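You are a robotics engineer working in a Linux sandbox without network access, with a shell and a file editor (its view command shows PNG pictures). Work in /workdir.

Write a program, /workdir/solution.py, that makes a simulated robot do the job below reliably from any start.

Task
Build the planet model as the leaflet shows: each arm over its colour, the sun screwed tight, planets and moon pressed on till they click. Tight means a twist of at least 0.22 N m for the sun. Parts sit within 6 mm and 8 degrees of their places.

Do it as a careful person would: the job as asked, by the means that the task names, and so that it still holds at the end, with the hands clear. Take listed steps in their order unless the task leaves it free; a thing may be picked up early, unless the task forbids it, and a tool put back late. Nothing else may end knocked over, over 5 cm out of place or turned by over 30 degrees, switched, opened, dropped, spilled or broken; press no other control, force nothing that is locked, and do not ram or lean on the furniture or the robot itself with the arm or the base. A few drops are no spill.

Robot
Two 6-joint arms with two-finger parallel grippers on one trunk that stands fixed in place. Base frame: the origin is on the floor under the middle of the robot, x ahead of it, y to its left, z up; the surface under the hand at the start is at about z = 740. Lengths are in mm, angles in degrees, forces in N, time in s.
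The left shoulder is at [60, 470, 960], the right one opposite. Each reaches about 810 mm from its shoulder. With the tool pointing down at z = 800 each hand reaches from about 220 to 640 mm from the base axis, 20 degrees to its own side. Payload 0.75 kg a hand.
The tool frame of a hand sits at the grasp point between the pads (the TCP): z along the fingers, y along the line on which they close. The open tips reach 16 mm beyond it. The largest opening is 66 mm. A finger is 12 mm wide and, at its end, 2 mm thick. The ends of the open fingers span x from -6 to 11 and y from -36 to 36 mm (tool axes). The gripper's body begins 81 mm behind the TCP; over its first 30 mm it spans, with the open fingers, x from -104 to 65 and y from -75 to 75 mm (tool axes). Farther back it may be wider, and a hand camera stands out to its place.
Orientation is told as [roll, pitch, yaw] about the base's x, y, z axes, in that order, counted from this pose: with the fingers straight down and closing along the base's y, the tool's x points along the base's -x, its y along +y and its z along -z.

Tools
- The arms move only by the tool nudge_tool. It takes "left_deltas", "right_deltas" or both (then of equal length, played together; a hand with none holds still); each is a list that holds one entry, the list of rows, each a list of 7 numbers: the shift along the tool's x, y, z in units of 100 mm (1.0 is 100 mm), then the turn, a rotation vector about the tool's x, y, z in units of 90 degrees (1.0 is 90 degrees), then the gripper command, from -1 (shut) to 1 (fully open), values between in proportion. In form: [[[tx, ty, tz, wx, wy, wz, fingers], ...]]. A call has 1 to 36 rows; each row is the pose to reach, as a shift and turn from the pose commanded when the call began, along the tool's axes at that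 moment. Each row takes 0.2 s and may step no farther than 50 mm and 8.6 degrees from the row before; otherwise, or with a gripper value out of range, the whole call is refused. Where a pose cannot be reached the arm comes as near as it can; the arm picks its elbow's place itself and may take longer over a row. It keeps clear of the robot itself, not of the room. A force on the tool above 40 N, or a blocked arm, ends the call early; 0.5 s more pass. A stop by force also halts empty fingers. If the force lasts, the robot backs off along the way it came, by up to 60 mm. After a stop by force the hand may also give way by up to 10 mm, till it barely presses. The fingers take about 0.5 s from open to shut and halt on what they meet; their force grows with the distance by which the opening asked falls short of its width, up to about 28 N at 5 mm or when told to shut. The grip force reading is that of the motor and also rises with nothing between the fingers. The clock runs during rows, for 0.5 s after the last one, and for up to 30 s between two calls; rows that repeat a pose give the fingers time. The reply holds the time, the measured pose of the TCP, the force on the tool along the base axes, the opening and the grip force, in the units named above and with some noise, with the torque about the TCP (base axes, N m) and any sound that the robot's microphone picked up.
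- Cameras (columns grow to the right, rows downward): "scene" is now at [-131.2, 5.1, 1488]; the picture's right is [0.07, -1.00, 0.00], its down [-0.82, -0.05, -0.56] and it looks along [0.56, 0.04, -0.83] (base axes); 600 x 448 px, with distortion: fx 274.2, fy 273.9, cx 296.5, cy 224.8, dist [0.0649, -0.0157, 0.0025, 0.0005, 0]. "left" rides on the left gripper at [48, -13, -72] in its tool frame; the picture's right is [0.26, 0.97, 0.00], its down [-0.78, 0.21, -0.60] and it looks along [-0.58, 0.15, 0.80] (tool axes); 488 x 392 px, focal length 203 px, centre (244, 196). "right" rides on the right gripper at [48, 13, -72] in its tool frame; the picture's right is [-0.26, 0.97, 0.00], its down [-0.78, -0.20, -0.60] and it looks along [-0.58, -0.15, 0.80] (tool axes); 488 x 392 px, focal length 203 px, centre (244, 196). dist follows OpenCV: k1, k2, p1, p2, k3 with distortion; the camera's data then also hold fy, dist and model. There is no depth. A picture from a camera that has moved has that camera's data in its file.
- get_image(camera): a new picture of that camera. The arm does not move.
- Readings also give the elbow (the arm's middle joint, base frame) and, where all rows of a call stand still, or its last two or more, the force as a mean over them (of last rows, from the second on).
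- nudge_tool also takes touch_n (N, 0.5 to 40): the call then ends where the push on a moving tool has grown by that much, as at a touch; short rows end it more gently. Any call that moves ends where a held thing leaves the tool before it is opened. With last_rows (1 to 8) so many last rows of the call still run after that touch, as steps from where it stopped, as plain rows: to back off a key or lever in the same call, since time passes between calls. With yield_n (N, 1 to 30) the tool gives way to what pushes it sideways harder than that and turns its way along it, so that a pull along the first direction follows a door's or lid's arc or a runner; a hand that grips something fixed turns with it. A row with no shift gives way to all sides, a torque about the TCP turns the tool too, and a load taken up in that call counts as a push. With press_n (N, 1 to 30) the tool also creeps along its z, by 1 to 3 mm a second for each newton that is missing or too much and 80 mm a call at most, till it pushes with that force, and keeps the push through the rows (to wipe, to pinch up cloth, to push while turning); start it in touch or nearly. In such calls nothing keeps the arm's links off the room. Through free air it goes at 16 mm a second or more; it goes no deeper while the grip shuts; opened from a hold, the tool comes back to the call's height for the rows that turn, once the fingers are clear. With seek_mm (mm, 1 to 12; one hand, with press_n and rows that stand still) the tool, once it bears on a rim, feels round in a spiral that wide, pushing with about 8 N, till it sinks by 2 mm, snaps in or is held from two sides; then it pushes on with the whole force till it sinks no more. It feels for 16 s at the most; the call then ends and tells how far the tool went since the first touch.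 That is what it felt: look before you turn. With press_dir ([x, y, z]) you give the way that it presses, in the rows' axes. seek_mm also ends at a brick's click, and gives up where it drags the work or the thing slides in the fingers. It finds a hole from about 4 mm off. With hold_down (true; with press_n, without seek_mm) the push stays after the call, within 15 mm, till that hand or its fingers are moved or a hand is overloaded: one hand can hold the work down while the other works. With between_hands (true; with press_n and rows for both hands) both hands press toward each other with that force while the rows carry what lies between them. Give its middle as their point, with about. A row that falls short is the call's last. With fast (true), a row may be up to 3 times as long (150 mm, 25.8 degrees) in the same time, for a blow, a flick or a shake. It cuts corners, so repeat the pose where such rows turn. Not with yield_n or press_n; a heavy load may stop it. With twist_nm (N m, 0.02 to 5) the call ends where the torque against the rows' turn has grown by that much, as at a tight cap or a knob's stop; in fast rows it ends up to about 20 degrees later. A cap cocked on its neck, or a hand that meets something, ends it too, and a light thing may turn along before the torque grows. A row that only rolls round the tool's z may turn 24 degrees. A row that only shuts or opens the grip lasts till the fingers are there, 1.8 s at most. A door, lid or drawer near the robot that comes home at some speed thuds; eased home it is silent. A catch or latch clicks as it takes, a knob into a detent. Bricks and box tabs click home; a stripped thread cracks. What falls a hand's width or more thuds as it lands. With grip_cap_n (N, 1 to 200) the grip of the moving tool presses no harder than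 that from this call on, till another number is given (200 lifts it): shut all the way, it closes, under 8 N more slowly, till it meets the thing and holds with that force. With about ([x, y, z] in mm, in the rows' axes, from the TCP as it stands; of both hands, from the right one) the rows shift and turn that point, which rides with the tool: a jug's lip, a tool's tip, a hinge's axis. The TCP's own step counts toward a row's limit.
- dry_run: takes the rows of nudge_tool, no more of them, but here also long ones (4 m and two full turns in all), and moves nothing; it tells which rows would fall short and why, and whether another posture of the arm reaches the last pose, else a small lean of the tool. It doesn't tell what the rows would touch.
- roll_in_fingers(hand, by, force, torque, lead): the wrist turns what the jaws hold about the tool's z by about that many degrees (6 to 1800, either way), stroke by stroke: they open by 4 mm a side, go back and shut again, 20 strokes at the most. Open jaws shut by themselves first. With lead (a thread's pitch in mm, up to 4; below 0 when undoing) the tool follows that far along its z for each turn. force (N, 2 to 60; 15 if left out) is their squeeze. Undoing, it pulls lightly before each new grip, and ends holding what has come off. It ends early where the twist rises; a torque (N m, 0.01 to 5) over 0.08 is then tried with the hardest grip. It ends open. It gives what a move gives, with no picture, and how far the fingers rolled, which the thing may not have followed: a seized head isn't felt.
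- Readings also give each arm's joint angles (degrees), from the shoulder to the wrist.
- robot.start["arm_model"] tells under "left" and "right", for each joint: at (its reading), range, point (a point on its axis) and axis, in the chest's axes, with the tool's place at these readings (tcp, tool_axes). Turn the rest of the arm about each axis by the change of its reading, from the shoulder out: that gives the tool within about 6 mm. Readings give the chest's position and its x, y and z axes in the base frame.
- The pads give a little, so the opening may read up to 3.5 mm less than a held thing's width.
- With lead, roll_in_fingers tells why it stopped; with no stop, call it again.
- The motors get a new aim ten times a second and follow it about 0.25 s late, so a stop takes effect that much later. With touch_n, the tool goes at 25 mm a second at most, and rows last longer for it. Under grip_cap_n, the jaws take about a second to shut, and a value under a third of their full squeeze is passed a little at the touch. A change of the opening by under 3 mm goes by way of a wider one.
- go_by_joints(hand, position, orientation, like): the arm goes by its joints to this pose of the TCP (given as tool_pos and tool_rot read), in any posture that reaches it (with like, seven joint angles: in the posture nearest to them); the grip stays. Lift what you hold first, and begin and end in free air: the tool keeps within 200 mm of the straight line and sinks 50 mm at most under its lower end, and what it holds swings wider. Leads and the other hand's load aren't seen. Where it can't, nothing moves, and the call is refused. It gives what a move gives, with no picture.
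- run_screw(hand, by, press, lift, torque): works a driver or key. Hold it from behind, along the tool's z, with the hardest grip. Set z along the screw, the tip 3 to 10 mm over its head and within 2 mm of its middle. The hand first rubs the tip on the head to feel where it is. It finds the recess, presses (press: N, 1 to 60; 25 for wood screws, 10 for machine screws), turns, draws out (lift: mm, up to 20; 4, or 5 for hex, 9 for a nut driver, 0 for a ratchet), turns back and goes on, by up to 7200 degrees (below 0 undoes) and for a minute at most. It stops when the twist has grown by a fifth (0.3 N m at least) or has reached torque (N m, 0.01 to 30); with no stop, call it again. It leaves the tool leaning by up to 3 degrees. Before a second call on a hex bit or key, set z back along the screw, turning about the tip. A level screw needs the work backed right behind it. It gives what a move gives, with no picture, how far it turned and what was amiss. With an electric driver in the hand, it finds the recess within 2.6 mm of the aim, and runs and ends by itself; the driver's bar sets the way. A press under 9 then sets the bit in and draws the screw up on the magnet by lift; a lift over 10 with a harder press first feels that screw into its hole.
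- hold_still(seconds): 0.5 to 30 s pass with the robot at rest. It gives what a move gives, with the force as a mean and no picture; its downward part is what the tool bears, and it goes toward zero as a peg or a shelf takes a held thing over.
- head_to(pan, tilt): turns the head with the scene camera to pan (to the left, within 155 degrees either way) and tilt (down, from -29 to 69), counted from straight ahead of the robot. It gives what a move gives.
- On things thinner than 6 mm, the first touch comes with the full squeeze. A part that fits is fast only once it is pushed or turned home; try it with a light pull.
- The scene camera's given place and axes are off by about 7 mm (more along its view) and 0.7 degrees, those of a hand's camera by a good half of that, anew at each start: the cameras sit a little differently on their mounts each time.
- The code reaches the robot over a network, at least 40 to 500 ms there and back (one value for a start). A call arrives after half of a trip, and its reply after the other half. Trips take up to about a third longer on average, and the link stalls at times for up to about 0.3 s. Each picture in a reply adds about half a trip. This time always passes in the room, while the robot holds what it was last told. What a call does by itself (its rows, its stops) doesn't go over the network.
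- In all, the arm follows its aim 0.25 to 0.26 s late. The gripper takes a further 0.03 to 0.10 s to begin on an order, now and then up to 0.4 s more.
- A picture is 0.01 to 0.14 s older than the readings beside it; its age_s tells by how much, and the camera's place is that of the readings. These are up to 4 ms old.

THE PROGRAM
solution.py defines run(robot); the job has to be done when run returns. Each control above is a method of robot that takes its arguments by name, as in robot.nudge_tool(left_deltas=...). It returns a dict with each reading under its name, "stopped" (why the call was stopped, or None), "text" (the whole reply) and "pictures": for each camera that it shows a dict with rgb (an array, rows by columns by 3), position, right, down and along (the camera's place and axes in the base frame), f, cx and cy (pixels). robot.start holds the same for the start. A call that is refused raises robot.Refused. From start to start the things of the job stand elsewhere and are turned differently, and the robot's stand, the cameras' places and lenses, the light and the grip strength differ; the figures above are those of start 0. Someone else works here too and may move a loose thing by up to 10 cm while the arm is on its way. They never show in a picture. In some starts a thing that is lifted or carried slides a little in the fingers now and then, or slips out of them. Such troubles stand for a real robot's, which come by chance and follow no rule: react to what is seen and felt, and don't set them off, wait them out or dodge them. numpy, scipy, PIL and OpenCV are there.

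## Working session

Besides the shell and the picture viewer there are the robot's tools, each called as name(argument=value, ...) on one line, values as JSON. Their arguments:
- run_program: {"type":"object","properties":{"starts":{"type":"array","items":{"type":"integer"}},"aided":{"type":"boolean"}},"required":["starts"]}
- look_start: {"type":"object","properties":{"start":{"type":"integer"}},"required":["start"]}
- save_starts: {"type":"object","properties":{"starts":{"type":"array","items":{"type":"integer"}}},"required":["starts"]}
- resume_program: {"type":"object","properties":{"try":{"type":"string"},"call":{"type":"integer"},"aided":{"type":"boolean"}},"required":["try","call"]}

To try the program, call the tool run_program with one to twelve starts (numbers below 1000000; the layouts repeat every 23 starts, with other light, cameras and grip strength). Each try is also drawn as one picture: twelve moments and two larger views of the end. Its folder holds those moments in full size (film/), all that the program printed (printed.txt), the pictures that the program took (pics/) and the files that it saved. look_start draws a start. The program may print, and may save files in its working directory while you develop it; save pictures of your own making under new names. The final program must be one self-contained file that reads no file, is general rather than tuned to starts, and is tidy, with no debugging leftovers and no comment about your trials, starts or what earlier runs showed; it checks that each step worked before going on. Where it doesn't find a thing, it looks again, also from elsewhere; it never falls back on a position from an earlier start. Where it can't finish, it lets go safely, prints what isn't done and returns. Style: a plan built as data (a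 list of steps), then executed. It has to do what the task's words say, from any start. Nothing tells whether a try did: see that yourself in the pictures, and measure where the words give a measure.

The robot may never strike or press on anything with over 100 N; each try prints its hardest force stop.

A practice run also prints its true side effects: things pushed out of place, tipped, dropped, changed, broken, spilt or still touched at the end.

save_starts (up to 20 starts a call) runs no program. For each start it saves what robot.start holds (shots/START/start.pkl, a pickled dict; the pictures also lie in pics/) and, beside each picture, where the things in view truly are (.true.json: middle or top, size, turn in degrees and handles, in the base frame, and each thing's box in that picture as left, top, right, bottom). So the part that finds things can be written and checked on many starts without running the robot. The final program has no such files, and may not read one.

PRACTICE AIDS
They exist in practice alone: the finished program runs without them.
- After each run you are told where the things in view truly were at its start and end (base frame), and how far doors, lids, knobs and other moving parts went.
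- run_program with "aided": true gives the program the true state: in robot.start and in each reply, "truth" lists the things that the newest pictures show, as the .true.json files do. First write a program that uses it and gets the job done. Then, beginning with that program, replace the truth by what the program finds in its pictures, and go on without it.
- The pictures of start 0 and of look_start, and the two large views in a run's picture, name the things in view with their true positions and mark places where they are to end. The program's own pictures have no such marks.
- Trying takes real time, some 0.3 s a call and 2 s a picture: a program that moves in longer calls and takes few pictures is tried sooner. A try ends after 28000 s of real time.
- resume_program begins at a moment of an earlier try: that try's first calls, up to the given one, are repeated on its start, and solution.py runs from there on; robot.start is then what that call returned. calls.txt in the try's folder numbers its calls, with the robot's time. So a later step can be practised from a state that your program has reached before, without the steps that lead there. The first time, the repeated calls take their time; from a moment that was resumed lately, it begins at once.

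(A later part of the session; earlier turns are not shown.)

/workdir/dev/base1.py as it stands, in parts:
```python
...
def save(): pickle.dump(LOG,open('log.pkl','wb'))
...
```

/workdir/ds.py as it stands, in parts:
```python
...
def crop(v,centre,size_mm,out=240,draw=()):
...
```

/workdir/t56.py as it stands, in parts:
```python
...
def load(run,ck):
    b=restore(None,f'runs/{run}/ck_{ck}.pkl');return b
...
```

run_program(starts=[251,252,253,254,255,256,257,258,259,260])

```text
start 251: the program ran to its end; ended at 1783 s after 1022 calls; force stops 1, the hardest at 41 N; side effects: none; picture: runs/044_start251/film.png
truly, at the start (base frame, mm): star dial middle [421.0, -83.0, 802.0], turned -18.0 degrees; yellow arm middle [513.0, 270.0, 799.0], turned 0.0 degrees; orange arm middle [498.0, 150.0, 791.0], turned 0.0 degrees; red arm middle [486.0, 230.0, 791.0], turned 0.0 degrees; blue arm middle [302.0, 169.0, 780.0], turned -31.0 degrees; green arm middle [433.0, 409.0, 772.0], turned -146.0 degrees; grey arm middle [458.0, 190.0, 774.0], turned 0.0 degrees; planet ring middle [520.0, -350.0, 757.0], turned -90.0 degrees; brass collar middle [691.0, 194.0, 747.0], turned 94.0 degrees; yellow planet middle [386.0, -294.0, 761.0], turned 161.0 degrees; orange planet middle [598.0, -491.0, 764.0], turned -152.0 degrees; red planet middle [509.0, -463.0, 758.0], turned -77.0 degrees; blue planet middle [672.0, -253.0, 754.0], turned -174.0 degrees; white moon middle [414.0, -439.0, 756.0], turned 25.0 degrees; green planet middle [359.0, -476.0, 754.0], turned -141.0 degrees; grey planet middle [433.0, -267.0, 757.0], turned 83.0 degrees
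truly, at the end (base frame, mm): star dial middle [330.0, -10.0, 802.0], turned -18.0 degrees; yellow arm middle [387.0, 42.0, 821.0], turned 43.0 degrees; orange arm middle [284.0, -53.0, 825.0], turned -137.0 degrees; red arm middle [319.0, 39.0, 837.0], turned 103.0 degrees; blue arm middle [340.0, -62.0, 844.0], turned -78.0 degrees; green arm middle [359.0, -20.0, 848.0], turned -19.0 degrees; grey arm middle [309.0, -2.0, 855.0], turned 161.0 degrees; planet ring middle [448.0, 98.0, 894.0], turned 59.0 degrees; brass collar middle [330.0, -10.0, 847.0], turned 94.0 degrees; yellow planet middle [447.0, 98.0, 888.0], turned -63.0 degrees; orange planet middle [234.0, -98.0, 888.0], turned -35.0 degrees; red planet middle [306.0, 93.0, 888.0], turned -95.0 degrees; blue planet middle [347.0, -92.0, 888.0], turned -23.0 degrees; white moon middle [352.0, -119.0, 888.0], turned 52.0 degrees; green planet middle [392.0, -31.0, 888.0], turned -113.0 degrees; grey planet middle [282.0, 6.0, 887.0], turned 126.0 degrees
While trying to put on the green arm: the left arm stopped early (stopped in row 5 (left hand): the force on the tool passed its limit at 41 N (the readings are from after the stop); the commanded pose is now the measured one).
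While trying to press on the blue planet: the blue planet does not go on.
The planet model is built.

start 252: the program ran to its end; ended at 1407 s after 799 calls; force stops 0; side effects: none; picture: runs/044_start252/film.png
truly, at the start (base frame, mm): star dial middle [549.0, -59.0, 802.0], turned -175.0 degrees; yellow arm middle [513.0, 270.0, 799.0], turned 0.0 degrees; orange arm middle [339.0, 34.0, 785.0], turned -66.0 degrees; red arm middle [486.0, 230.0, 791.0], turned 0.0 degrees; blue arm middle [488.0, 110.0, 786.0], turned 0.0 degrees; green arm middle [403.0, 395.0, 772.0], turned 158.0 degrees; grey arm middle [606.0, 119.0, 774.0], turned -116.0 degrees; planet ring middle [520.0, -350.0, 757.0], turned -90.0 degrees; brass collar middle [323.0, 207.0, 747.0], turned 64.0 degrees; yellow planet middle [587.0, -238.0, 767.0], turned -179.0 degrees; orange planet middle [423.0, -205.0, 764.0], turned -6.0 degrees; red planet middle [327.0, -99.0, 752.0], turned -35.0 degrees; blue planet middle [663.0, -219.0, 754.0], turned 47.0 degrees; white moon middle [464.0, -516.0, 750.0], turned -144.0 degrees; green planet middle [351.0, -329.0, 754.0], turned -107.0 degrees; grey planet middle [568.0, -295.0, 757.0], turned 150.0 degrees
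truly, at the end (base frame, mm): star dial middle [319.0, -21.0, 802.0], turned -174.0 degrees; yellow arm middle [288.0, -92.0, 821.0], turned -114.0 degrees; orange arm middle [345.0, 36.0, 825.0], turned 66.0 degrees; red arm middle [349.0, -62.0, 837.0], turned -54.0 degrees; blue arm middle [288.0, 22.0, 844.0], turned 126.0 degrees; green arm middle [289.0, -24.0, 848.0], turned -175.0 degrees; grey arm middle [342.0, -20.0, 855.0], turned 5.0 degrees; planet ring middle [255.0, -168.0, 894.0], turned -91.0 degrees; brass collar middle [319.0, -22.0, 847.0], turned 22.0 degrees; yellow planet middle [255.0, -168.0, 888.0], turned 156.0 degrees; orange planet middle [372.0, 98.0, 888.0], turned -60.0 degrees; red planet middle [382.0, -107.0, 888.0], turned -91.0 degrees; blue planet middle [270.0, 47.0, 888.0], turned 126.0 degrees; green planet middle [254.0, -28.0, 888.0], turned -87.0 degrees; grey planet middle [369.0, -17.0, 887.0], turned 126.0 degrees; sun middle [319.0, -21.0, 887.0], turned -6.0 degrees
The planet model is built.

start 253: the program ran to its end; ended at 1347 s after 795 calls; force stops 0; side effects: none; picture: runs/044_start253/film.png
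truly, at the start (base frame, mm): star dial middle [527.0, 41.0, 802.0], turned -85.0 degrees; yellow arm middle [527.0, 367.0, 799.0], turned 1.0 degrees; orange arm middle [501.0, 266.0, 791.0], turned 97.0 degrees; red arm middle [616.0, 251.0, 791.0], turned 90.0 degrees; blue arm middle [320.0, 214.0, 780.0], turned -50.0 degrees; green arm middle [480.0, 406.0, 778.0], turned 1.0 degrees; grey arm middle [381.0, 97.0, 768.0], turned 92.0 degrees; planet ring middle [520.0, -250.0, 757.0], turned -90.0 degrees; brass collar middle [370.0, 452.0, 747.0], turned 51.0 degrees; yellow planet middle [381.0, -198.0, 761.0], turned -169.0 degrees; orange planet middle [379.0, -324.0, 764.0], turned -66.0 degrees; red planet middle [567.0, -171.0, 758.0], turned 145.0 degrees; blue planet middle [374.0, -119.0, 754.0], turned -28.0 degrees; green planet middle [593.0, -346.0, 760.0], turned 19.0 degrees; grey planet middle [333.0, -90.0, 751.0], turned -16.0 degrees; sun middle [628.0, -412.0, 773.0], turned 4.0 degrees
truly, at the end (base frame, mm): star dial middle [326.0, 8.0, 802.0], turned -85.0 degrees; yellow arm middle [396.0, -25.0, 821.0], turned -25.0 degrees; orange arm middle [269.0, 34.0, 825.0], turned 155.0 degrees; red arm middle [367.0, 37.0, 837.0], turned 35.0 degrees; blue arm middle [282.0, -23.0, 844.0], turned -145.0 degrees; green arm middle [328.0, -23.0, 848.0], turned -86.0 degrees; grey arm middle [324.0, 30.0, 855.0], turned 94.0 degrees; planet ring middle [471.0, -59.0, 894.0], turned -76.0 degrees; brass collar middle [326.0, 8.0, 847.0], turned 13.0 degrees; yellow planet middle [471.0, -60.0, 888.0], turned -135.0 degrees; orange planet middle [208.0, 62.0, 888.0], turned 13.0 degrees; red planet middle [412.0, 69.0, 888.0], turned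 -166.0 degrees; blue planet middle [257.0, -40.0, 888.0], turned 36.0 degrees; white moon middle [234.0, -56.0, 888.0], turned -160.0 degrees; green planet middle [330.0, -58.0, 888.0], turned -7.0 degrees; grey planet middle [322.0, 58.0, 887.0], turned -178.0 degrees
The planet model is built.

start 254: the program ran to its end; ended at 1522 s after 842 calls; force stops 0; side effects: none; picture: runs/044_start254/film.png
truly, at the start (base frame, mm): star dial middle [575.0, -20.0, 802.0], turned -90.0 degrees; yellow arm middle [563.0, 320.0, 799.0], turned 0.0 degrees; orange arm middle [420.0, 330.0, 785.0], turned 68.0 degrees; red arm middle [394.0, 124.0, 785.0], turned -10.0 degrees; blue arm middle [346.0, -96.0, 780.0], turned -16.0 degrees; green arm middle [774.0, 267.0, 772.0], turned -89.0 degrees; grey arm middle [547.0, 264.0, 774.0], turned 143.0 degrees; planet ring middle [570.0, -300.0, 757.0], turned -90.0 degrees; brass collar middle [348.0, 212.0, 747.0], turned 151.0 degrees; yellow planet middle [532.0, -223.0, 767.0], turned 154.0 degrees; orange planet middle [716.0, -146.0, 764.0], turned -17.0 degrees; red planet middle [505.0, -154.0, 752.0], turned -54.0 degrees; blue planet middle [664.0, -154.0, 754.0], turned 101.0 degrees; white moon middle [660.0, -336.0, 756.0], turned -129.0 degrees; green planet middle [463.0, -185.0, 760.0], turned -3.0 degrees; grey planet middle [388.0, -469.0, 751.0], turned -84.0 degrees
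truly, at the end (base frame, mm): star dial middle [337.0, -12.0, 802.0], turned -92.0 degrees; yellow arm middle [403.0, -53.0, 821.0], turned -32.0 degrees; orange arm middle [284.0, 21.0, 825.0], turned 148.0 degrees; red arm middle [382.0, 12.0, 837.0], turned 28.0 degrees; blue arm middle [290.0, -37.0, 844.0], turned -152.0 degrees; green arm middle [336.0, -42.0, 848.0], turned -93.0 degrees; grey arm middle [339.0, 11.0, 855.0], turned 87.0 degrees; planet ring middle [473.0, -96.0, 894.0], turned -76.0 degrees; brass collar middle [338.0, -11.0, 847.0], turned 102.0 degrees; yellow planet middle [473.0, -96.0, 888.0], turned -178.0 degrees; orange planet middle [227.0, 56.0, 888.0], turned 84.0 degrees; red planet middle [431.0, 38.0, 888.0], turned -56.0 degrees; blue planet middle [263.0, -51.0, 888.0], turned 98.0 degrees; white moon middle [239.0, -64.0, 888.0], turned -117.0 degrees; green planet middle [335.0, -78.0, 888.0], turned 24.0 degrees; grey planet middle [340.0, 38.0, 887.0], turned 48.0 degrees
The planet model is built.

start 255: the program ran to its end; ended at 1659 s after 802 calls; force stops 0; side effects: none; picture: runs/044_start255/film.png
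truly, at the start (base frame, mm): star dial middle [567.0, 46.0, 802.0], turned -88.0 degrees; yellow arm middle [513.0, 370.0, 799.0], turned 0.0 degrees; orange arm middle [314.0, -14.0, 785.0], turned -68.0 degrees; red arm middle [501.0, 234.0, 791.0], turned -36.0 degrees; blue arm middle [352.0, 307.0, 780.0], turned -130.0 degrees; green arm middle [466.0, 410.0, 778.0], turned 0.0 degrees; grey arm middle [611.0, 290.0, 774.0], turned -121.0 degrees; planet ring middle [517.0, -266.0, 757.0], turned -91.0 degrees; brass collar middle [416.0, 474.0, 747.0], turned 147.0 degrees; yellow planet middle [320.0, -222.0, 761.0], turned 102.0 degrees; orange planet middle [403.0, -340.0, 770.0], turned 99.0 degrees; red planet middle [609.0, -100.0, 752.0], turned -154.0 degrees; blue planet middle [617.0, -224.0, 760.0], turned 2.0 degrees; white moon middle [444.0, -96.0, 750.0], turned -16.0 degrees; green planet middle [436.0, -58.0, 754.0], turned 89.0 degrees; grey planet middle [517.0, -83.0, 751.0], turned 109.0 degrees
truly, at the end (base frame, mm): star dial middle [331.0, 6.0, 802.0], turned -88.0 degrees; yellow arm middle [399.0, -30.0, 821.0], turned -28.0 degrees; orange arm middle [275.0, 36.0, 825.0], turned 152.0 degrees; red arm middle [373.0, 33.0, 837.0], turned 32.0 degrees; blue arm middle [285.0, -22.0, 844.0], turned -148.0 degrees; green arm middle [331.0, -24.0, 848.0], turned -89.0 degrees; grey arm middle [330.0, 29.0, 855.0], turned 91.0 degrees; planet ring middle [472.0, -68.0, 894.0], turned -32.0 degrees; brass collar middle [331.0, 7.0, 847.0], turned 116.0 degrees; yellow planet middle [472.0, -68.0, 888.0], turned 163.0 degrees; orange planet middle [215.0, 67.0, 888.0], turned -155.0 degrees; red planet middle [420.0, 63.0,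 888.0], turned -152.0 degrees; blue planet middle [259.0, -38.0, 888.0], turned 3.0 degrees; white moon middle [236.0, -52.0, 888.0], turned 29.0 degrees; green planet middle [332.0, -60.0, 888.0], turned 59.0 degrees; grey planet middle [330.0, 56.0, 887.0], turned 95.0 degrees
The planet model is built.

start 256: the program ran to its end; ended at 2291 s after 1188 calls; force stops 0; side effects: none; picture: runs/044_start256/film.png
truly, at the start (base frame, mm): star dial middle [450.0, 23.0, 802.0], turned 69.0 degrees; yellow arm middle [513.0, 370.0, 799.0], turned 0.0 degrees; orange arm middle [323.0, 332.0, 785.0], turned -56.0 degrees; red arm middle [486.0, 330.0, 791.0], turned 0.0 degrees; blue arm middle [531.0, 198.0, 786.0], turned -174.0 degrees; green arm middle [376.0, 517.0, 772.0], turned 83.0 degrees; grey arm middle [694.0, 310.0, 768.0], turned 52.0 degrees; planet ring middle [520.0, -250.0, 757.0], turned -90.0 degrees; brass collar middle [678.0, 193.0, 747.0], turned 102.0 degrees; yellow planet middle [340.0, -218.0, 761.0], turned -80.0 degrees; orange planet middle [642.0, 5.0, 758.0], turned -61.0 degrees; red planet middle [612.0, -186.0, 758.0], turned -111.0 degrees; blue planet middle [607.0, -234.0, 760.0], turned 74.0 degrees; white moon middle [581.0, -292.0, 756.0], turned -137.0 degrees; green planet middle [458.0, -232.0, 760.0], turned -93.0 degrees; sun middle [475.0, -390.0, 773.0], turned 149.0 degrees
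truly, at the end (base frame, mm): star dial middle [328.0, -1.0, 802.0], turned 68.0 degrees; yellow arm middle [281.0, 60.0, 821.0], turned 128.0 degrees; orange arm middle [367.0, -50.0, 825.0], turned -52.0 degrees; red arm middle [278.0, -8.0, 837.0], turned -172.0 degrees; blue arm middle [381.0, 6.0, 844.0], turned 7.0 degrees; green arm middle [340.0, 28.0, 848.0], turned 67.0 degrees; grey arm middle [319.0, -21.0, 855.0], turned -113.0 degrees; planet ring middle [230.0, 126.0, 894.0], turned -91.0 degrees; brass collar middle [328.0, -1.0, 847.0], turned 110.0 degrees; yellow planet middle [230.0, 125.0, 888.0], turned 29.0 degrees; orange planet middle [408.0, -103.0, 888.0], turned -86.0 degrees; red planet middle [223.0, -15.0, 888.0], turned -30.0 degrees; blue planet middle [412.0, 10.0, 888.0], turned 51.0 degrees; green planet middle [354.0, 60.0, 888.0], turned -116.0 degrees; grey planet middle [308.0, -47.0, 887.0], turned 152.0 degrees; sun middle [328.0, -1.0, 887.0], turned -31.0 degrees
While trying to slide the dial within reach: the dial has moved while it was looked at.
While trying to slide the dial within reach: the dial is not at its site.
While trying to put on the orange arm: the left arm stopped early (stopped in row 6 (left hand): the held thing left the tool; the commanded pose is now the measured one).
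While trying to press on the orange planet: the orange planet does not go on.
The planet model is built.

start 257: the program ran to its end; ended at 1303 s after 769 calls; force stops 0; side effects: none; picture: runs/044_start257/film.png
truly, at the start (base frame, mm): star dial middle [508.0, 33.0, 802.0], turned -89.0 degrees; yellow arm middle [513.0, 370.0, 799.0], turned 0.0 degrees; orange arm middle [498.0, 250.0, 791.0], turned 0.0 degrees; red arm middle [486.0, 330.0, 791.0], turned 0.0 degrees; blue arm middle [488.0, 210.0, 786.0], turned 0.0 degrees; green arm middle [371.0, 426.0, 772.0], turned 100.0 degrees; grey arm middle [346.0, 179.0, 768.0], turned 107.0 degrees; planet ring middle [520.0, -250.0, 757.0], turned -90.0 degrees; brass collar middle [715.0, 449.0, 747.0], turned -175.0 degrees; yellow planet middle [345.0, -131.0, 761.0], turned 143.0 degrees; orange planet middle [342.0, -289.0, 764.0], turned 145.0 degrees; red planet middle [338.0, 91.0, 752.0], turned -62.0 degrees; blue planet middle [653.0, 110.0, 754.0], turned 62.0 degrees; white moon middle [477.0, -428.0, 750.0], turned -108.0 degrees; green planet middle [510.0, -98.0, 754.0], turned -152.0 degrees; grey planet middle [333.0, -217.0, 751.0], turned 129.0 degrees
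truly, at the end (base frame, mm): star dial middle [322.0, 6.0, 802.0], turned -88.0 degrees; yellow arm middle [391.0, -30.0, 821.0], turned -28.0 degrees; orange arm middle [267.0, 35.0, 825.0], turned 152.0 degrees; red arm middle [365.0, 33.0, 837.0], turned 32.0 degrees; blue arm middle [277.0, -22.0, 844.0], turned -149.0 degrees; green arm middle [323.0, -25.0, 848.0], turned -89.0 degrees; grey arm middle [322.0, 28.0, 855.0], turned 91.0 degrees; planet ring middle [463.0, -69.0, 894.0], turned -105.0 degrees; brass collar middle [323.0, 6.0, 847.0], turned 95.0 degrees; yellow planet middle [464.0, -69.0, 888.0], turned 131.0 degrees; orange planet middle [207.0, 67.0, 888.0], turned -168.0 degrees; red planet middle [412.0, 62.0, 888.0], turned -106.0 degrees; blue planet middle [250.0, -38.0, 888.0], turned -26.0 degrees; white moon middle [227.0, -51.0, 888.0], turned 13.0 degrees; green planet middle [324.0, -60.0, 888.0], turned 164.0 degrees; grey planet middle [322.0, 56.0, 887.0], turned 100.0 degrees
The planet model is built.

start 258: the program ran to its end; ended at 1864 s after 935 calls; force stops 0; side effects: none; picture: runs/044_start258/film.png
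truly, at the start (base frame, mm): star dial middle [526.0, 17.0, 802.0], turned -87.0 degrees; yellow arm middle [513.0, 370.0, 799.0], turned 0.0 degrees; orange arm middle [498.0, 250.0, 791.0], turned 0.0 degrees; red arm middle [393.0, 452.0, 785.0], turned -178.0 degrees; blue arm middle [488.0, 210.0, 786.0], turned 0.0 degrees; green arm middle [275.0, 289.0, 772.0], turned 90.0 degrees; grey arm middle [346.0, 297.0, 768.0], turned 66.0 degrees; planet ring middle [528.0, -244.0, 757.0], turned -88.0 degrees; brass collar middle [473.0, 307.0, 753.0], turned -167.0 degrees; yellow planet middle [633.0, -306.0, 767.0], turned 156.0 degrees; orange planet middle [478.0, -439.0, 764.0], turned -129.0 degrees; red planet middle [381.0, -4.0, 752.0], turned -94.0 degrees; blue planet middle [504.0, -331.0, 760.0], turned -94.0 degrees; white moon middle [641.0, -190.0, 756.0], turned -150.0 degrees; green planet middle [394.0, -80.0, 754.0], turned -1.0 degrees; grey planet middle [392.0, -300.0, 747.0], turned 65.0 degrees
truly, at the end (base frame, mm): star dial middle [348.0, -10.0, 802.0], turned -84.0 degrees; yellow arm middle [418.0, -42.0, 821.0], turned -24.0 degrees; orange arm middle [291.0, 16.0, 825.0], turned 156.0 degrees; red arm middle [388.0, 19.0, 837.0], turned 36.0 degrees; blue arm middle [304.0, -41.0, 844.0], turned -145.0 degrees; green arm middle [350.0, -40.0, 848.0], turned -85.0 degrees; grey arm middle [346.0, 12.0, 855.0], turned 94.0 degrees; planet ring middle [493.0, -76.0, 894.0], turned -60.0 degrees; brass collar middle [348.0, -10.0, 847.0], turned 154.0 degrees; yellow planet middle [494.0, -75.0, 888.0], turned 161.0 degrees; orange planet middle [229.0, 43.0, 888.0], turned -94.0 degrees; red planet middle [433.0, 52.0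, 888.0], turned -148.0 degrees; blue planet middle [279.0, -58.0, 888.0], turned -89.0 degrees; white moon middle [256.0, -74.0, 888.0], turned -85.0 degrees; green planet middle [353.0, -76.0, 888.0], turned -72.0 degrees; grey planet middle [344.0, 40.0, 887.0], turned 17.0 degrees
While trying to slide the dial within reach: the dial is not at its site.
The planet model is built.

start 259: the program ran to its end; ended at 1584 s after 905 calls; force stops 0; side effects: none; picture: runs/044_start259/film.png
truly, at the start (base frame, mm): star dial middle [525.0, 30.0, 802.0], turned -90.0 degrees; yellow arm middle [516.0, 372.0, 799.0], turned 0.0 degrees; orange arm middle [518.0, 229.0, 791.0], turned 18.0 degrees; red arm middle [489.0, 332.0, 791.0], turned 0.0 degrees; blue arm middle [390.0, 147.0, 780.0], turned -85.0 degrees; green arm middle [469.0, 412.0, 778.0], turned 0.0 degrees; grey arm middle [250.0, 260.0, 768.0], turned 67.0 degrees; planet ring middle [520.0, -250.0, 757.0], turned -90.0 degrees; brass collar middle [705.0, 361.0, 747.0], turned 123.0 degrees; yellow planet middle [433.0, -403.0, 761.0], turned 23.0 degrees; orange planet middle [377.0, -123.0, 759.0], turned -128.0 degrees; red planet middle [330.0, -282.0, 752.0], turned -168.0 degrees; blue planet middle [346.0, -81.0, 754.0], turned -159.0 degrees; white moon middle [476.0, -186.0, 756.0], turned 98.0 degrees; green planet middle [460.0, -227.0, 760.0], turned -115.0 degrees; grey planet middle [594.0, -199.0, 757.0], turned 100.0 degrees
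truly, at the end (base frame, mm): star dial middle [319.0, 19.0, 802.0], turned -90.0 degrees; yellow arm middle [386.0, -20.0, 821.0], turned -30.0 degrees; orange arm middle [265.0, 50.0, 825.0], turned 150.0 degrees; red arm middle [363.0, 44.0, 837.0], turned 30.0 degrees; blue arm middle [273.0, -7.0, 844.0], turned -151.0 degrees; green arm middle [319.0, -11.0, 848.0], turned -91.0 degrees; grey arm middle [320.0, 41.0, 855.0], turned 89.0 degrees; planet ring middle [458.0, -61.0, 894.0], turned -31.0 degrees; brass collar middle [319.0, 19.0, 847.0], turned 46.0 degrees; yellow planet middle [457.0, -61.0, 888.0], turned -8.0 degrees; orange planet middle [207.0, 84.0, 888.0], turned -123.0 degrees; red planet middle [411.0, 72.0, 888.0], turned -49.0 degrees; blue planet middle [246.0, -22.0, 888.0], turned 117.0 degrees; white moon middle [222.0, -35.0, 888.0], turned -157.0 degrees; green planet middle [318.0, -47.0, 888.0], turned -71.0 degrees; grey planet middle [321.0, 69.0, 887.0], turned 99.0 degrees
The planet model is built.

start 260: the program ran to its end; ended at 1617 s after 788 calls; force stops 0; side effects: none; picture: runs/044_start260/film.png
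truly, at the start (base frame, mm): star dial middle [525.0, -70.0, 802.0], turned -90.0 degrees; yellow arm middle [513.0, 270.0, 799.0], turned 0.0 degrees; orange arm middle [498.0, 150.0, 791.0], turned 0.0 degrees; red arm middle [388.0, 385.0, 785.0], turned -121.0 degrees; blue arm middle [381.0, 78.0, 780.0], turned -20.0 degrees; green arm middle [231.0, 141.0, 772.0], turned -132.0 degrees; grey arm middle [458.0, 190.0, 774.0], turned 0.0 degrees; planet ring middle [520.0, -350.0, 757.0], turned -90.0 degrees; brass collar middle [583.0, 98.0, 753.0], turned -38.0 degrees; yellow planet middle [639.0, -203.0, 761.0], turned 180.0 degrees; orange planet middle [372.0, -53.0, 764.0], turned 76.0 degrees; red planet middle [485.0, -268.0, 758.0], turned -15.0 degrees; blue planet middle [327.0, -199.0, 754.0], turned -128.0 degrees; white moon middle [335.0, -469.0, 750.0], turned 76.0 degrees; green planet middle [459.0, -369.0, 760.0], turned -113.0 degrees; grey planet middle [622.0, -353.0, 757.0], turned 29.0 degrees
truly, at the end (base frame, mm): star dial middle [321.0, -20.0, 802.0], turned -90.0 degrees; yellow arm middle [388.0, -58.0, 821.0], turned -30.0 degrees; orange arm middle [267.0, 12.0, 825.0], turned 150.0 degrees; red arm middle [365.0, 6.0, 837.0], turned 30.0 degrees; blue arm middle [275.0, -46.0, 844.0], turned -151.0 degrees; green arm middle [321.0, -50.0, 848.0], turned -91.0 degrees; grey arm middle [322.0, 3.0, 855.0], turned 89.0 degrees; planet ring middle [460.0, -99.0, 894.0], turned -90.0 degrees; brass collar middle [321.0, -19.0, 847.0], turned -71.0 degrees; yellow planet middle [460.0, -99.0, 888.0], turned 179.0 degrees; orange planet middle [208.0, 45.0, 888.0], turned 103.0 degrees; red planet middle [413.0, 34.0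, 888.0], turned 59.0 degrees; blue planet middle [248.0, -61.0, 888.0], turned -128.0 degrees; white moon middle [224.0, -74.0, 888.0], turned 150.0 degrees; green planet middle [320.0, -86.0, 888.0], turned -25.0 degrees; grey planet middle [322.0, 30.0, 887.0], turned 73.0 degrees
The planet model is built.
```

```bash
cd /workdir && ls runs/044_start251 && ls runs/044_start251/film && ls runs/044_start251/pics | wc -l && grep -n "passed its limit\|stopped" runs/044_start251/calls.txt | head; head -5 runs/044_start251/calls.txt | cut -c1-300
```

```text
calls.txt
film
film.png
pics
printed.txt
solution.py
00_0s.png
01_43s.png
02_104s.png
03_138s.png
04_260s.png
05_405s.png
06_623s.png
07_815s.png
08_1005s.png
09_1176s.png
10_1449s.png
11_1783s.png
422
1 3.4 s nudge_tool
2 6.0 s nudge_tool
3 7.1 s head_to
4 7.2 s get_image
5 12.8 s nudge_tool
```

View /workdir/runs/044_start251/film.png

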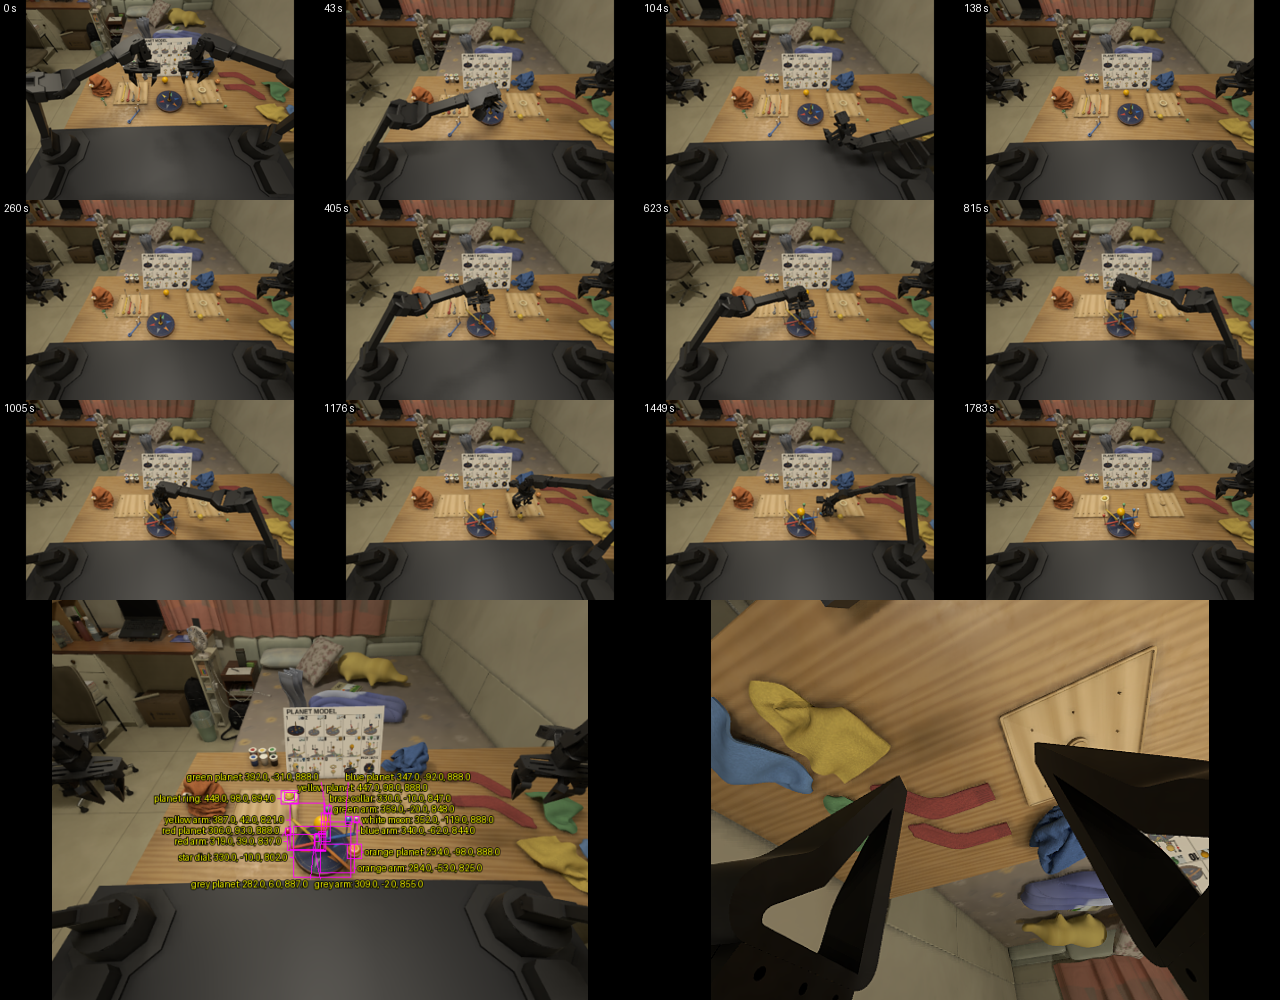

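```bash
cd /workdir && cat > /tmp/mont.py <<'E'
import glob,sys
from PIL import Image,ImageDraw
run=sys.argv[1]
ds=sorted(glob.glob(f'runs/{run}_start*'))
W=Image.new('RGB',(4*400,((len(ds)+3)//4)*380))
for i,d in enumerate(ds):
    f=sorted(glob.glob(d+'/film/*.png'))[-1]
    im=Image.open(f).convert('RGB'); w,h=im.size
    s=w/600
    c=im.crop((int(225*s),int(185*s),int(385*s),int(337*s))).resize((400,380),Image.LANCZOS)
    ImageDraw.Draw(c).text((4,4),d[-3:],fill='white')
    W.paste(c,(i%4*400,i//4*380))
W.save('v/ends.png'); print(im.size)
E
python3 /tmp/mont.py 044; sed -n 300,400p runs/044_start251/calls.txt | awk '{printf "%s:%s:%s ", $1,$2,substr($4,1,3)}'; echo; ls runs/044_start251/pics | grep png | tr '\n' ' '
```

```text
(640, 400)
300:595.2:nud 301:595.3:get 302:600.9:nud 303:603.5:nud 304:603.6:get 305:606.3:nud 306:608.7:nud 307:611.3:nud 308:613.7:nud 309:616.1:nud 310:618.5:nud 311:620.9:nud 312:623.3:nud 313:624.7:nud 314:626.1:nud 315:627.5:nud 316:628.8:nud 317:630.2:nud 318:632.0:nud 319:632.8:nud 320:634.5:nud 321:635.9:nud 322:638.1:nud 323:638.1:get 324:643.0:nud 325:645.8:nud 326:645.8:get 327:647.7:nud 328:649.3:nud 329:649.4:get 330:651.9:nud 331:654.3:nud 332:655.5:nud 333:656.9:nud 334:658.7:nud 335:658.8:get 336:664.6:nud 337:666.6:nud 338:666.8:get 339:669.4:nud 340:671.8:nud 341:674.2:nud 342:675.6:nud 343:677.0:nud 344:678.4:nud 345:679.8:nud 346:681.2:nud 347:682.6:nud 348:684.0:nud 349:684.8:nud 350:687.6:nud 351:689.0:nud 352:691.0:nud 353:691.1:get 354:696.7:nud 355:696.8:get 356:697.9:nud 357:699.9:nud 358:700.0:get 359:702.5:nud 360:704.9:nud 361:706.3:nud 362:707.7:nud 363:709.5:nud 364:709.6:get 365:715.1:nud 366:715.2:get 367:717.9:nud 368:720.2:nud 369:722.7:nud 370:725.0:nud 371:726.5:nud 372:727.9:nud 373:729.2:nud 374:730.6:nud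 375:732.0:nud 376:733.4:nud 377:734.6:nud 378:735.5:nud 379:737.5:nud 380:738.9:nud 381:740.7:nud 382:740.8:get 383:745.5:nud 384:749.9:nud 385:750.0:get 386:751.6:nud 387:753.0:nud 388:753.1:get 389:755.8:nud 390:758.2:nud 391:760.6:nud 392:763.0:nud 393:764.2:nud 394:765.7:nud 395:767.5:nud 396:767.6:get 397:773.4:nud 398:773.6:get 399:775.0:nud 400:777.4:nud 
000_left.png 000_right.png 000_scene.png 005_scene.png 008_left.png 010_left.png 014_left.png 017_left.png 019_left.png 022_left.png 026_left.png 029_left.png 031_left.png 034_left.png 036_left.png 038_left.png 041_left.png 043_left.png 046_left.png 048_left.png 050_left.png 056_right.png 058_right.png 061_right.png 063_right.png 066_right.png 068_right.png 071_right.png 073_right.png 076_right.png 080_right.png 082_right.png 084_right.png 087_right.png 089_right.png 091_right.png 094_right.png 096_right.png 1005_right.png 1007_right.png 100_scene.png 1010_right.png 1017_right.png 1019_right.png 1021_right.png 103_right.png 1040_right.png 1042_right.png 1045_right.png 1051_right.png 1053_right.png 1055_right.png 1073_right.png 1074_right.png 1076_right.png 1077_right.png 1079_right.png 1080_right.png 1081_right.png 1082_right.png 1083_right.png 1084_right.png 112_right.png 117_right.png 121_right.png 123_right.png 126_right.png 128_right.png 130_right.png 137_right.png 143_left.png 145_left.png 148_left.png 150_left.png 153_left.png 157_left.png 159_left.png 161_left.png 164_left.png 171_left.png 173_left.png 190_left.png 192_left.png 195_left.png 202_left.png 204_left.png 225_left.png 227_left.png 230_left.png 236_left.png 239_left.png 257_left.png 259_left.png 262_left.png 268_left.png 271_left.png 288_left.png 290_left.png 293_left.png 307_left.png 310_left.png 312_left.png 315_left.png 322_left.png 324_left.png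 334_left.png 337_left.png 344_left.png 347_left.png 367_left.png 370_left.png 373_left.png 380_left.png 383_left.png 398_left.png 401_left.png 404_left.png 410_left.png 412_left.png 429_left.png 432_right.png 435_right.png 443_right.png 446_right.png 457_right.png 460_right.png 466_right.png 470_right.png 481_right.png 483_right.png 498_right.png 505_right.png 515_right.png 525_right.png 536_right.png 549_right.png 558_right.png 581_right.png 603_right.png 626_right.png 640_right.png 642_right.png 645_right.png 651_right.png 653_right.png 655_right.png 674_right.png 676_right.png 679_right.png 688_right.png 690_right.png 692_right.png 694_right.png 697_right.png 699_right.png 701_right.png 703_right.png 706_right.png 712_right.png 714_right.png 716_right.png 726_right.png 728_right.png 730_right.png 733_right.png 739_right.png 742_right.png 744_right.png 757_right.png 759_right.png 762_right.png 770_right.png 772_right.png 774_right.png 789_right.png 802_right.png 815_right.png 825_right.png 839_right.png 851_right.png 862_right.png 864_right.png 866_right.png 878_right.png 880_right.png 882_right.png 884_right.png 886_right.png 888_right.png 890_right.png 892_right.png 895_right.png 903_right.png 905_right.png 916_right.png 919_right.png 928_right.png 930_right.png 932_right.png 944_right.png 947_right.png 950_right.png 959_right.png 961_right.png 963_right.png 977_right.png 979_right.png 982_right.png 990_right.png 992_right.png 994_right.png 
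```

View /workdir/v/ends.png

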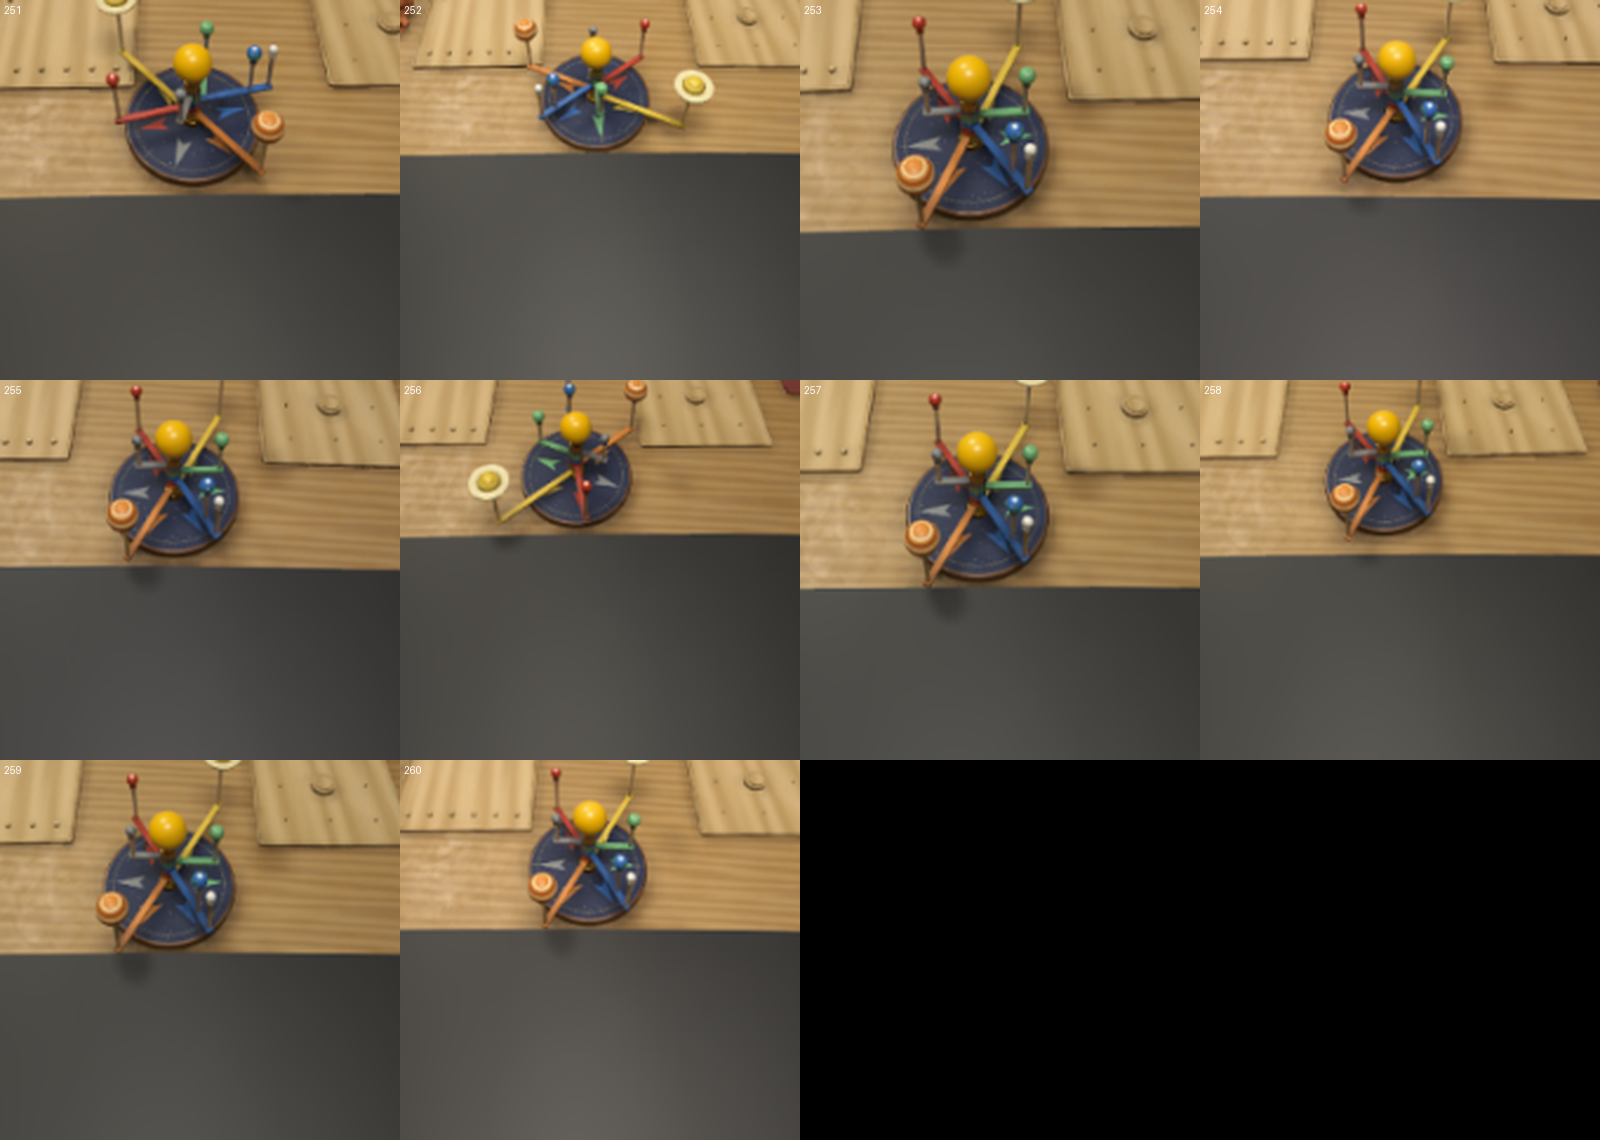

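```bash
cd /workdir && python3 - <<'E'
from PIL import Image,ImageDraw
import glob,json
n=['268','271','288','290','293','307','310','312','315','322','324']
W=Image.new('RGB',(4*488,3*392))
for i,k in enumerate(n):
    im=Image.open(f'runs/044_start251/pics/{k}_left.png').convert('RGB'); ImageDraw.Draw(im).text((4,4),k,fill='white'); W.paste(im,(i%4*488,i//4*392))
    j=json.load(open(f'runs/044_start251/pics/{k}_left.json')); print(k,j.get('position'),j.get('along'))
im=Image.open(sorted(glob.glob('runs/044_start256/film/*.png'))[-1]).convert('RGB').crop((240,160,400,290)).resize((488,392),Image.LANCZOS)
W.paste(im,(3*488,2*392)); W.save('v/a.png')
E
sed -n 245,302p runs/044_start251/calls.txt | awk '{printf "%s:%s:%s ", $1,$2,substr($4,1,3)}'
```

```text
268 [208.3, 184.7, 882.7] [0.5824, 0.1293, -0.8026]
271 [288.9, 18.5, 979.8] [0.4907, -0.3369, -0.8035]
288 [291.5, 18.2, 986.8] [0.4856, -0.34, -0.8054]
290 [373.2, 317.7, 838.6] [0.2815, 0.9407, -0.1894]
293 [425.8, 334.6, 807.3] [0.2926, 0.938, -0.1856]
307 [375.9, 321.0, 834.9] [0.2857, 0.9445, -0.1627]
310 [428.4, 341.2, 805.4] [0.3, 0.9405, -0.1595]
312 [389.5, 445.6, 868.8] [0.6294, -0.6401, -0.4407]
315 [411.2, 494.2, 828.5] [0.6268, -0.6417, -0.4421]
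322 [402.5, 492.2, 850.9] [0.6953, -0.6258, -0.3536]
324 [393.6, 519.5, 851.9] [0.5788, -0.7154, -0.3912]
245:500.8:nud 246:502.2:nud 247:504.6:nud 248:504.6:get 249:511.3:nud 250:511.4:get 251:513.1:nud 252:514.7:nud 253:514.8:get 254:517.3:nud 255:518.9:nud 256:519.7:nud 257:522.2:nud 258:523.6:nud 259:525.4:nud 260:530.1:nud 261:531.3:nud 262:532.9:nud 263:534.5:nud 264:536.1:nud 265:539.8:nud 266:539.9:get 267:541.0:nud 268:542.6:nud 269:542.7:get 270:549.5:nud 271:549.5:get 272:551.2:nud 273:552.8:nud 274:552.9:get 275:555.4:nud 276:557.8:nud 277:559.0:nud 278:560.4:nud 279:562.2:nud 280:562.3:get 281:564.0:nud 282:564.1:get 283:565.7:nud 284:568.1:nud 285:570.5:nud 286:571.9:nud 287:573.3:nud 288:574.9:nud 289:576.3:nud 290:578.1:nud 291:583.0:nud 292:583.1:get 293:584.2:nud 294:585.8:nud 295:585.9:get 296:588.4:nud 297:590.8:nud 298:592.0:nud 299:593.4:nud 300:595.2:nud 301:595.3:get 302:600.9:nud 
```

View /workdir/v/a.png

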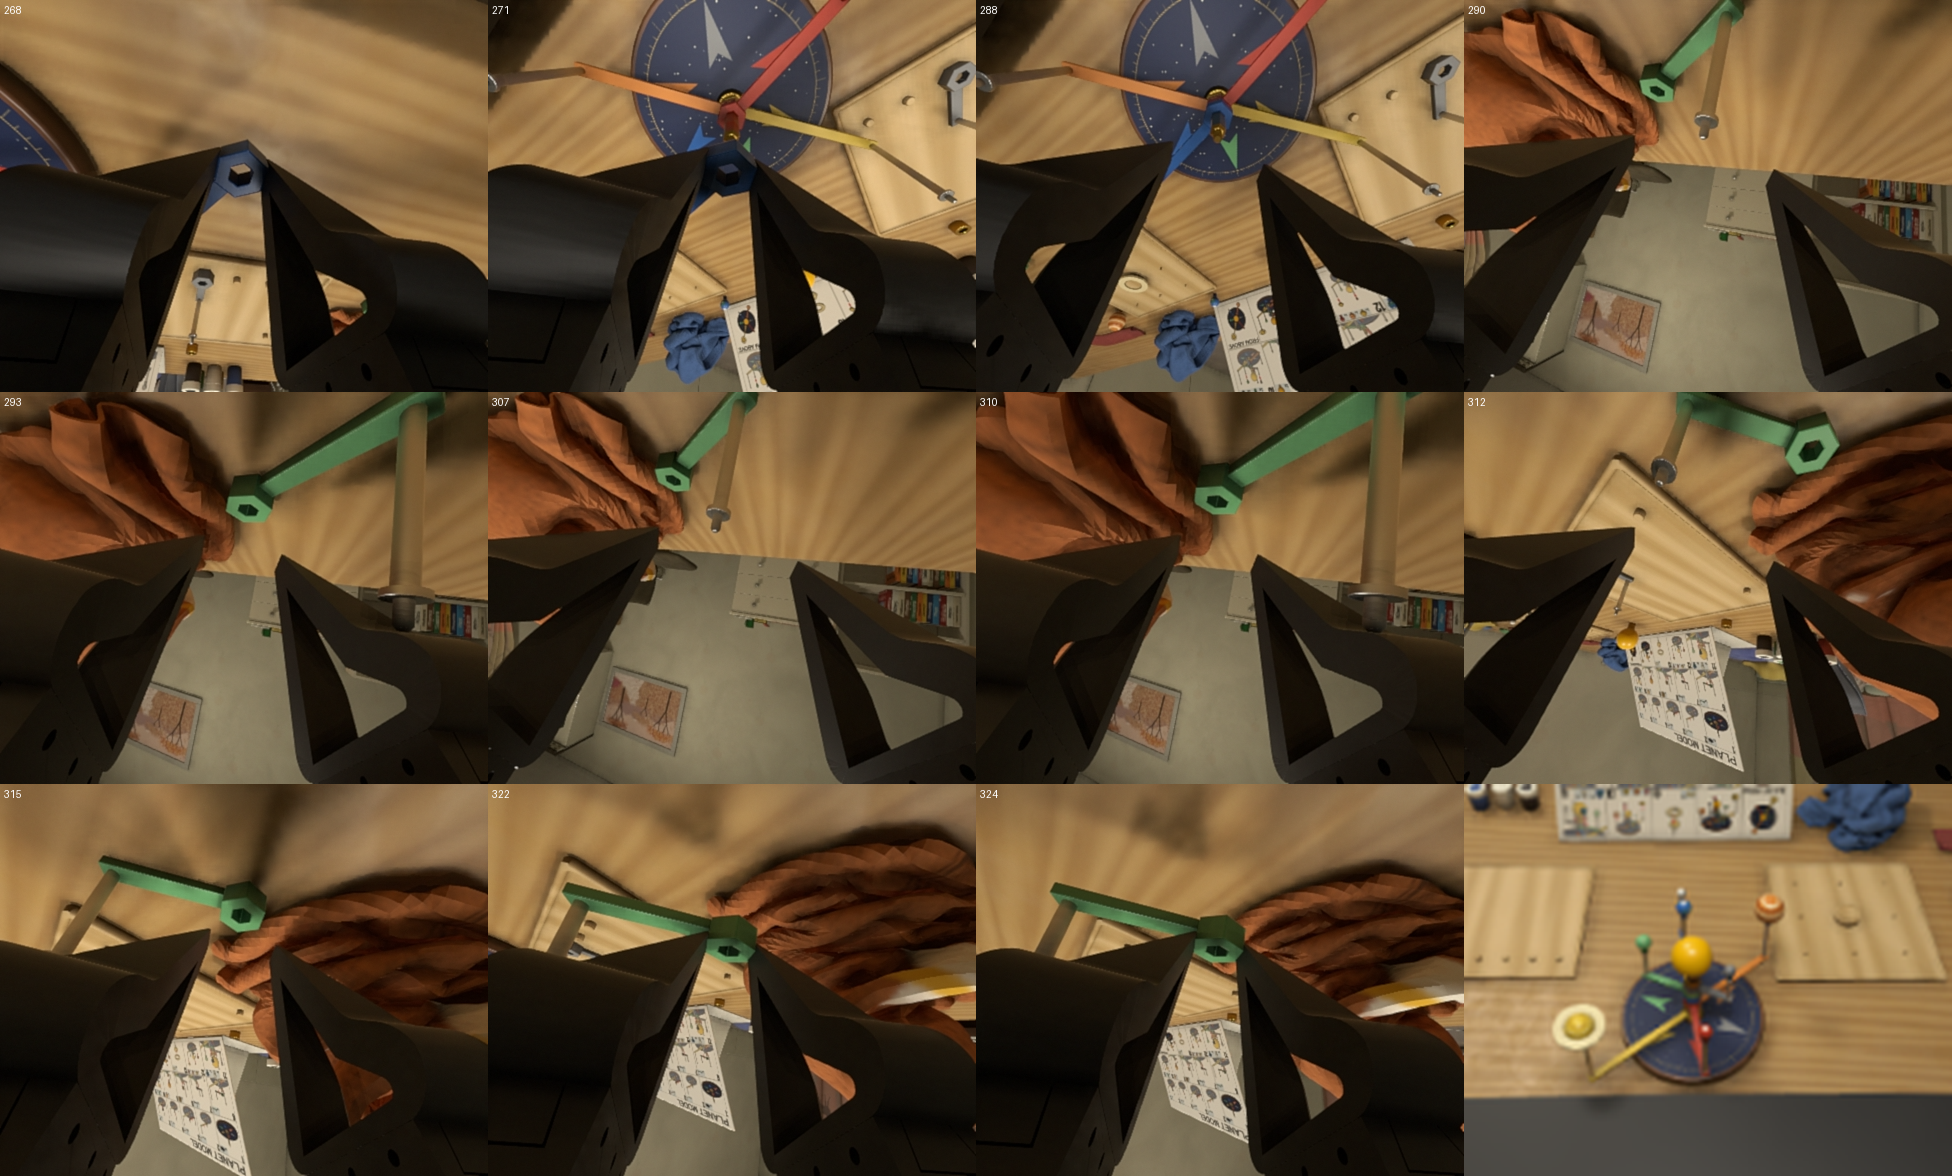

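```bash
cd /workdir && md5sum solution.py /tmp/final_A.py runs/044_start25[16]/solution.py && ls -d runs/*_start25[1-9] runs/*_start260 | tr '\n' ' ' && echo && tail -qn1 runs/044_start*/printed.txt | sort | uniq -c && tail -32 solution.py
```

```text
4f93f97476022860c275620ed7800f9d  solution.py
4f93f97476022860c275620ed7800f9d  /tmp/final_A.py
4f93f97476022860c275620ed7800f9d  runs/044_start251/solution.py
4f93f97476022860c275620ed7800f9d  runs/044_start256/solution.py
runs/044_start251 runs/044_start252 runs/044_start253 runs/044_start254 runs/044_start255 runs/044_start256 runs/044_start257 runs/044_start258 runs/044_start259 runs/044_start260 
     10 The planet model is built.
    ('take the hands clear', Builder.park, ()),
]
ATTEMPTS = 5


def attempt(builder, words, action, arguments=()):
    try:
        action(builder, *arguments)
    except Exception as trouble:
        print(f'While trying to {words}: {trouble}.')
        return False
    return True


def carry_out(builder, *step):
    """Tries a step until it has worked, freeing the hand in between; tells whether it has."""
    for _ in range(ATTEMPTS):
        if attempt(builder, *step):
            return True
        if not any(attempt(builder, 'free the hand', Builder.recover) for _ in range(ATTEMPTS)):
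            break
    return False


def run(robot):
    builder = Builder(robot)
    for k, step in enumerate(PLAN):
        if not carry_out(builder, *step):
            print('Not done: ' + '; '.join(words for words, _, _ in PLAN[k:-1]) + '.')
            carry_out(builder, *PLAN[-1])
            return
    print('Not sure: ' + '; '.join(builder.doubts) + '.' if builder.doubts else 'The planet model is built.')
```

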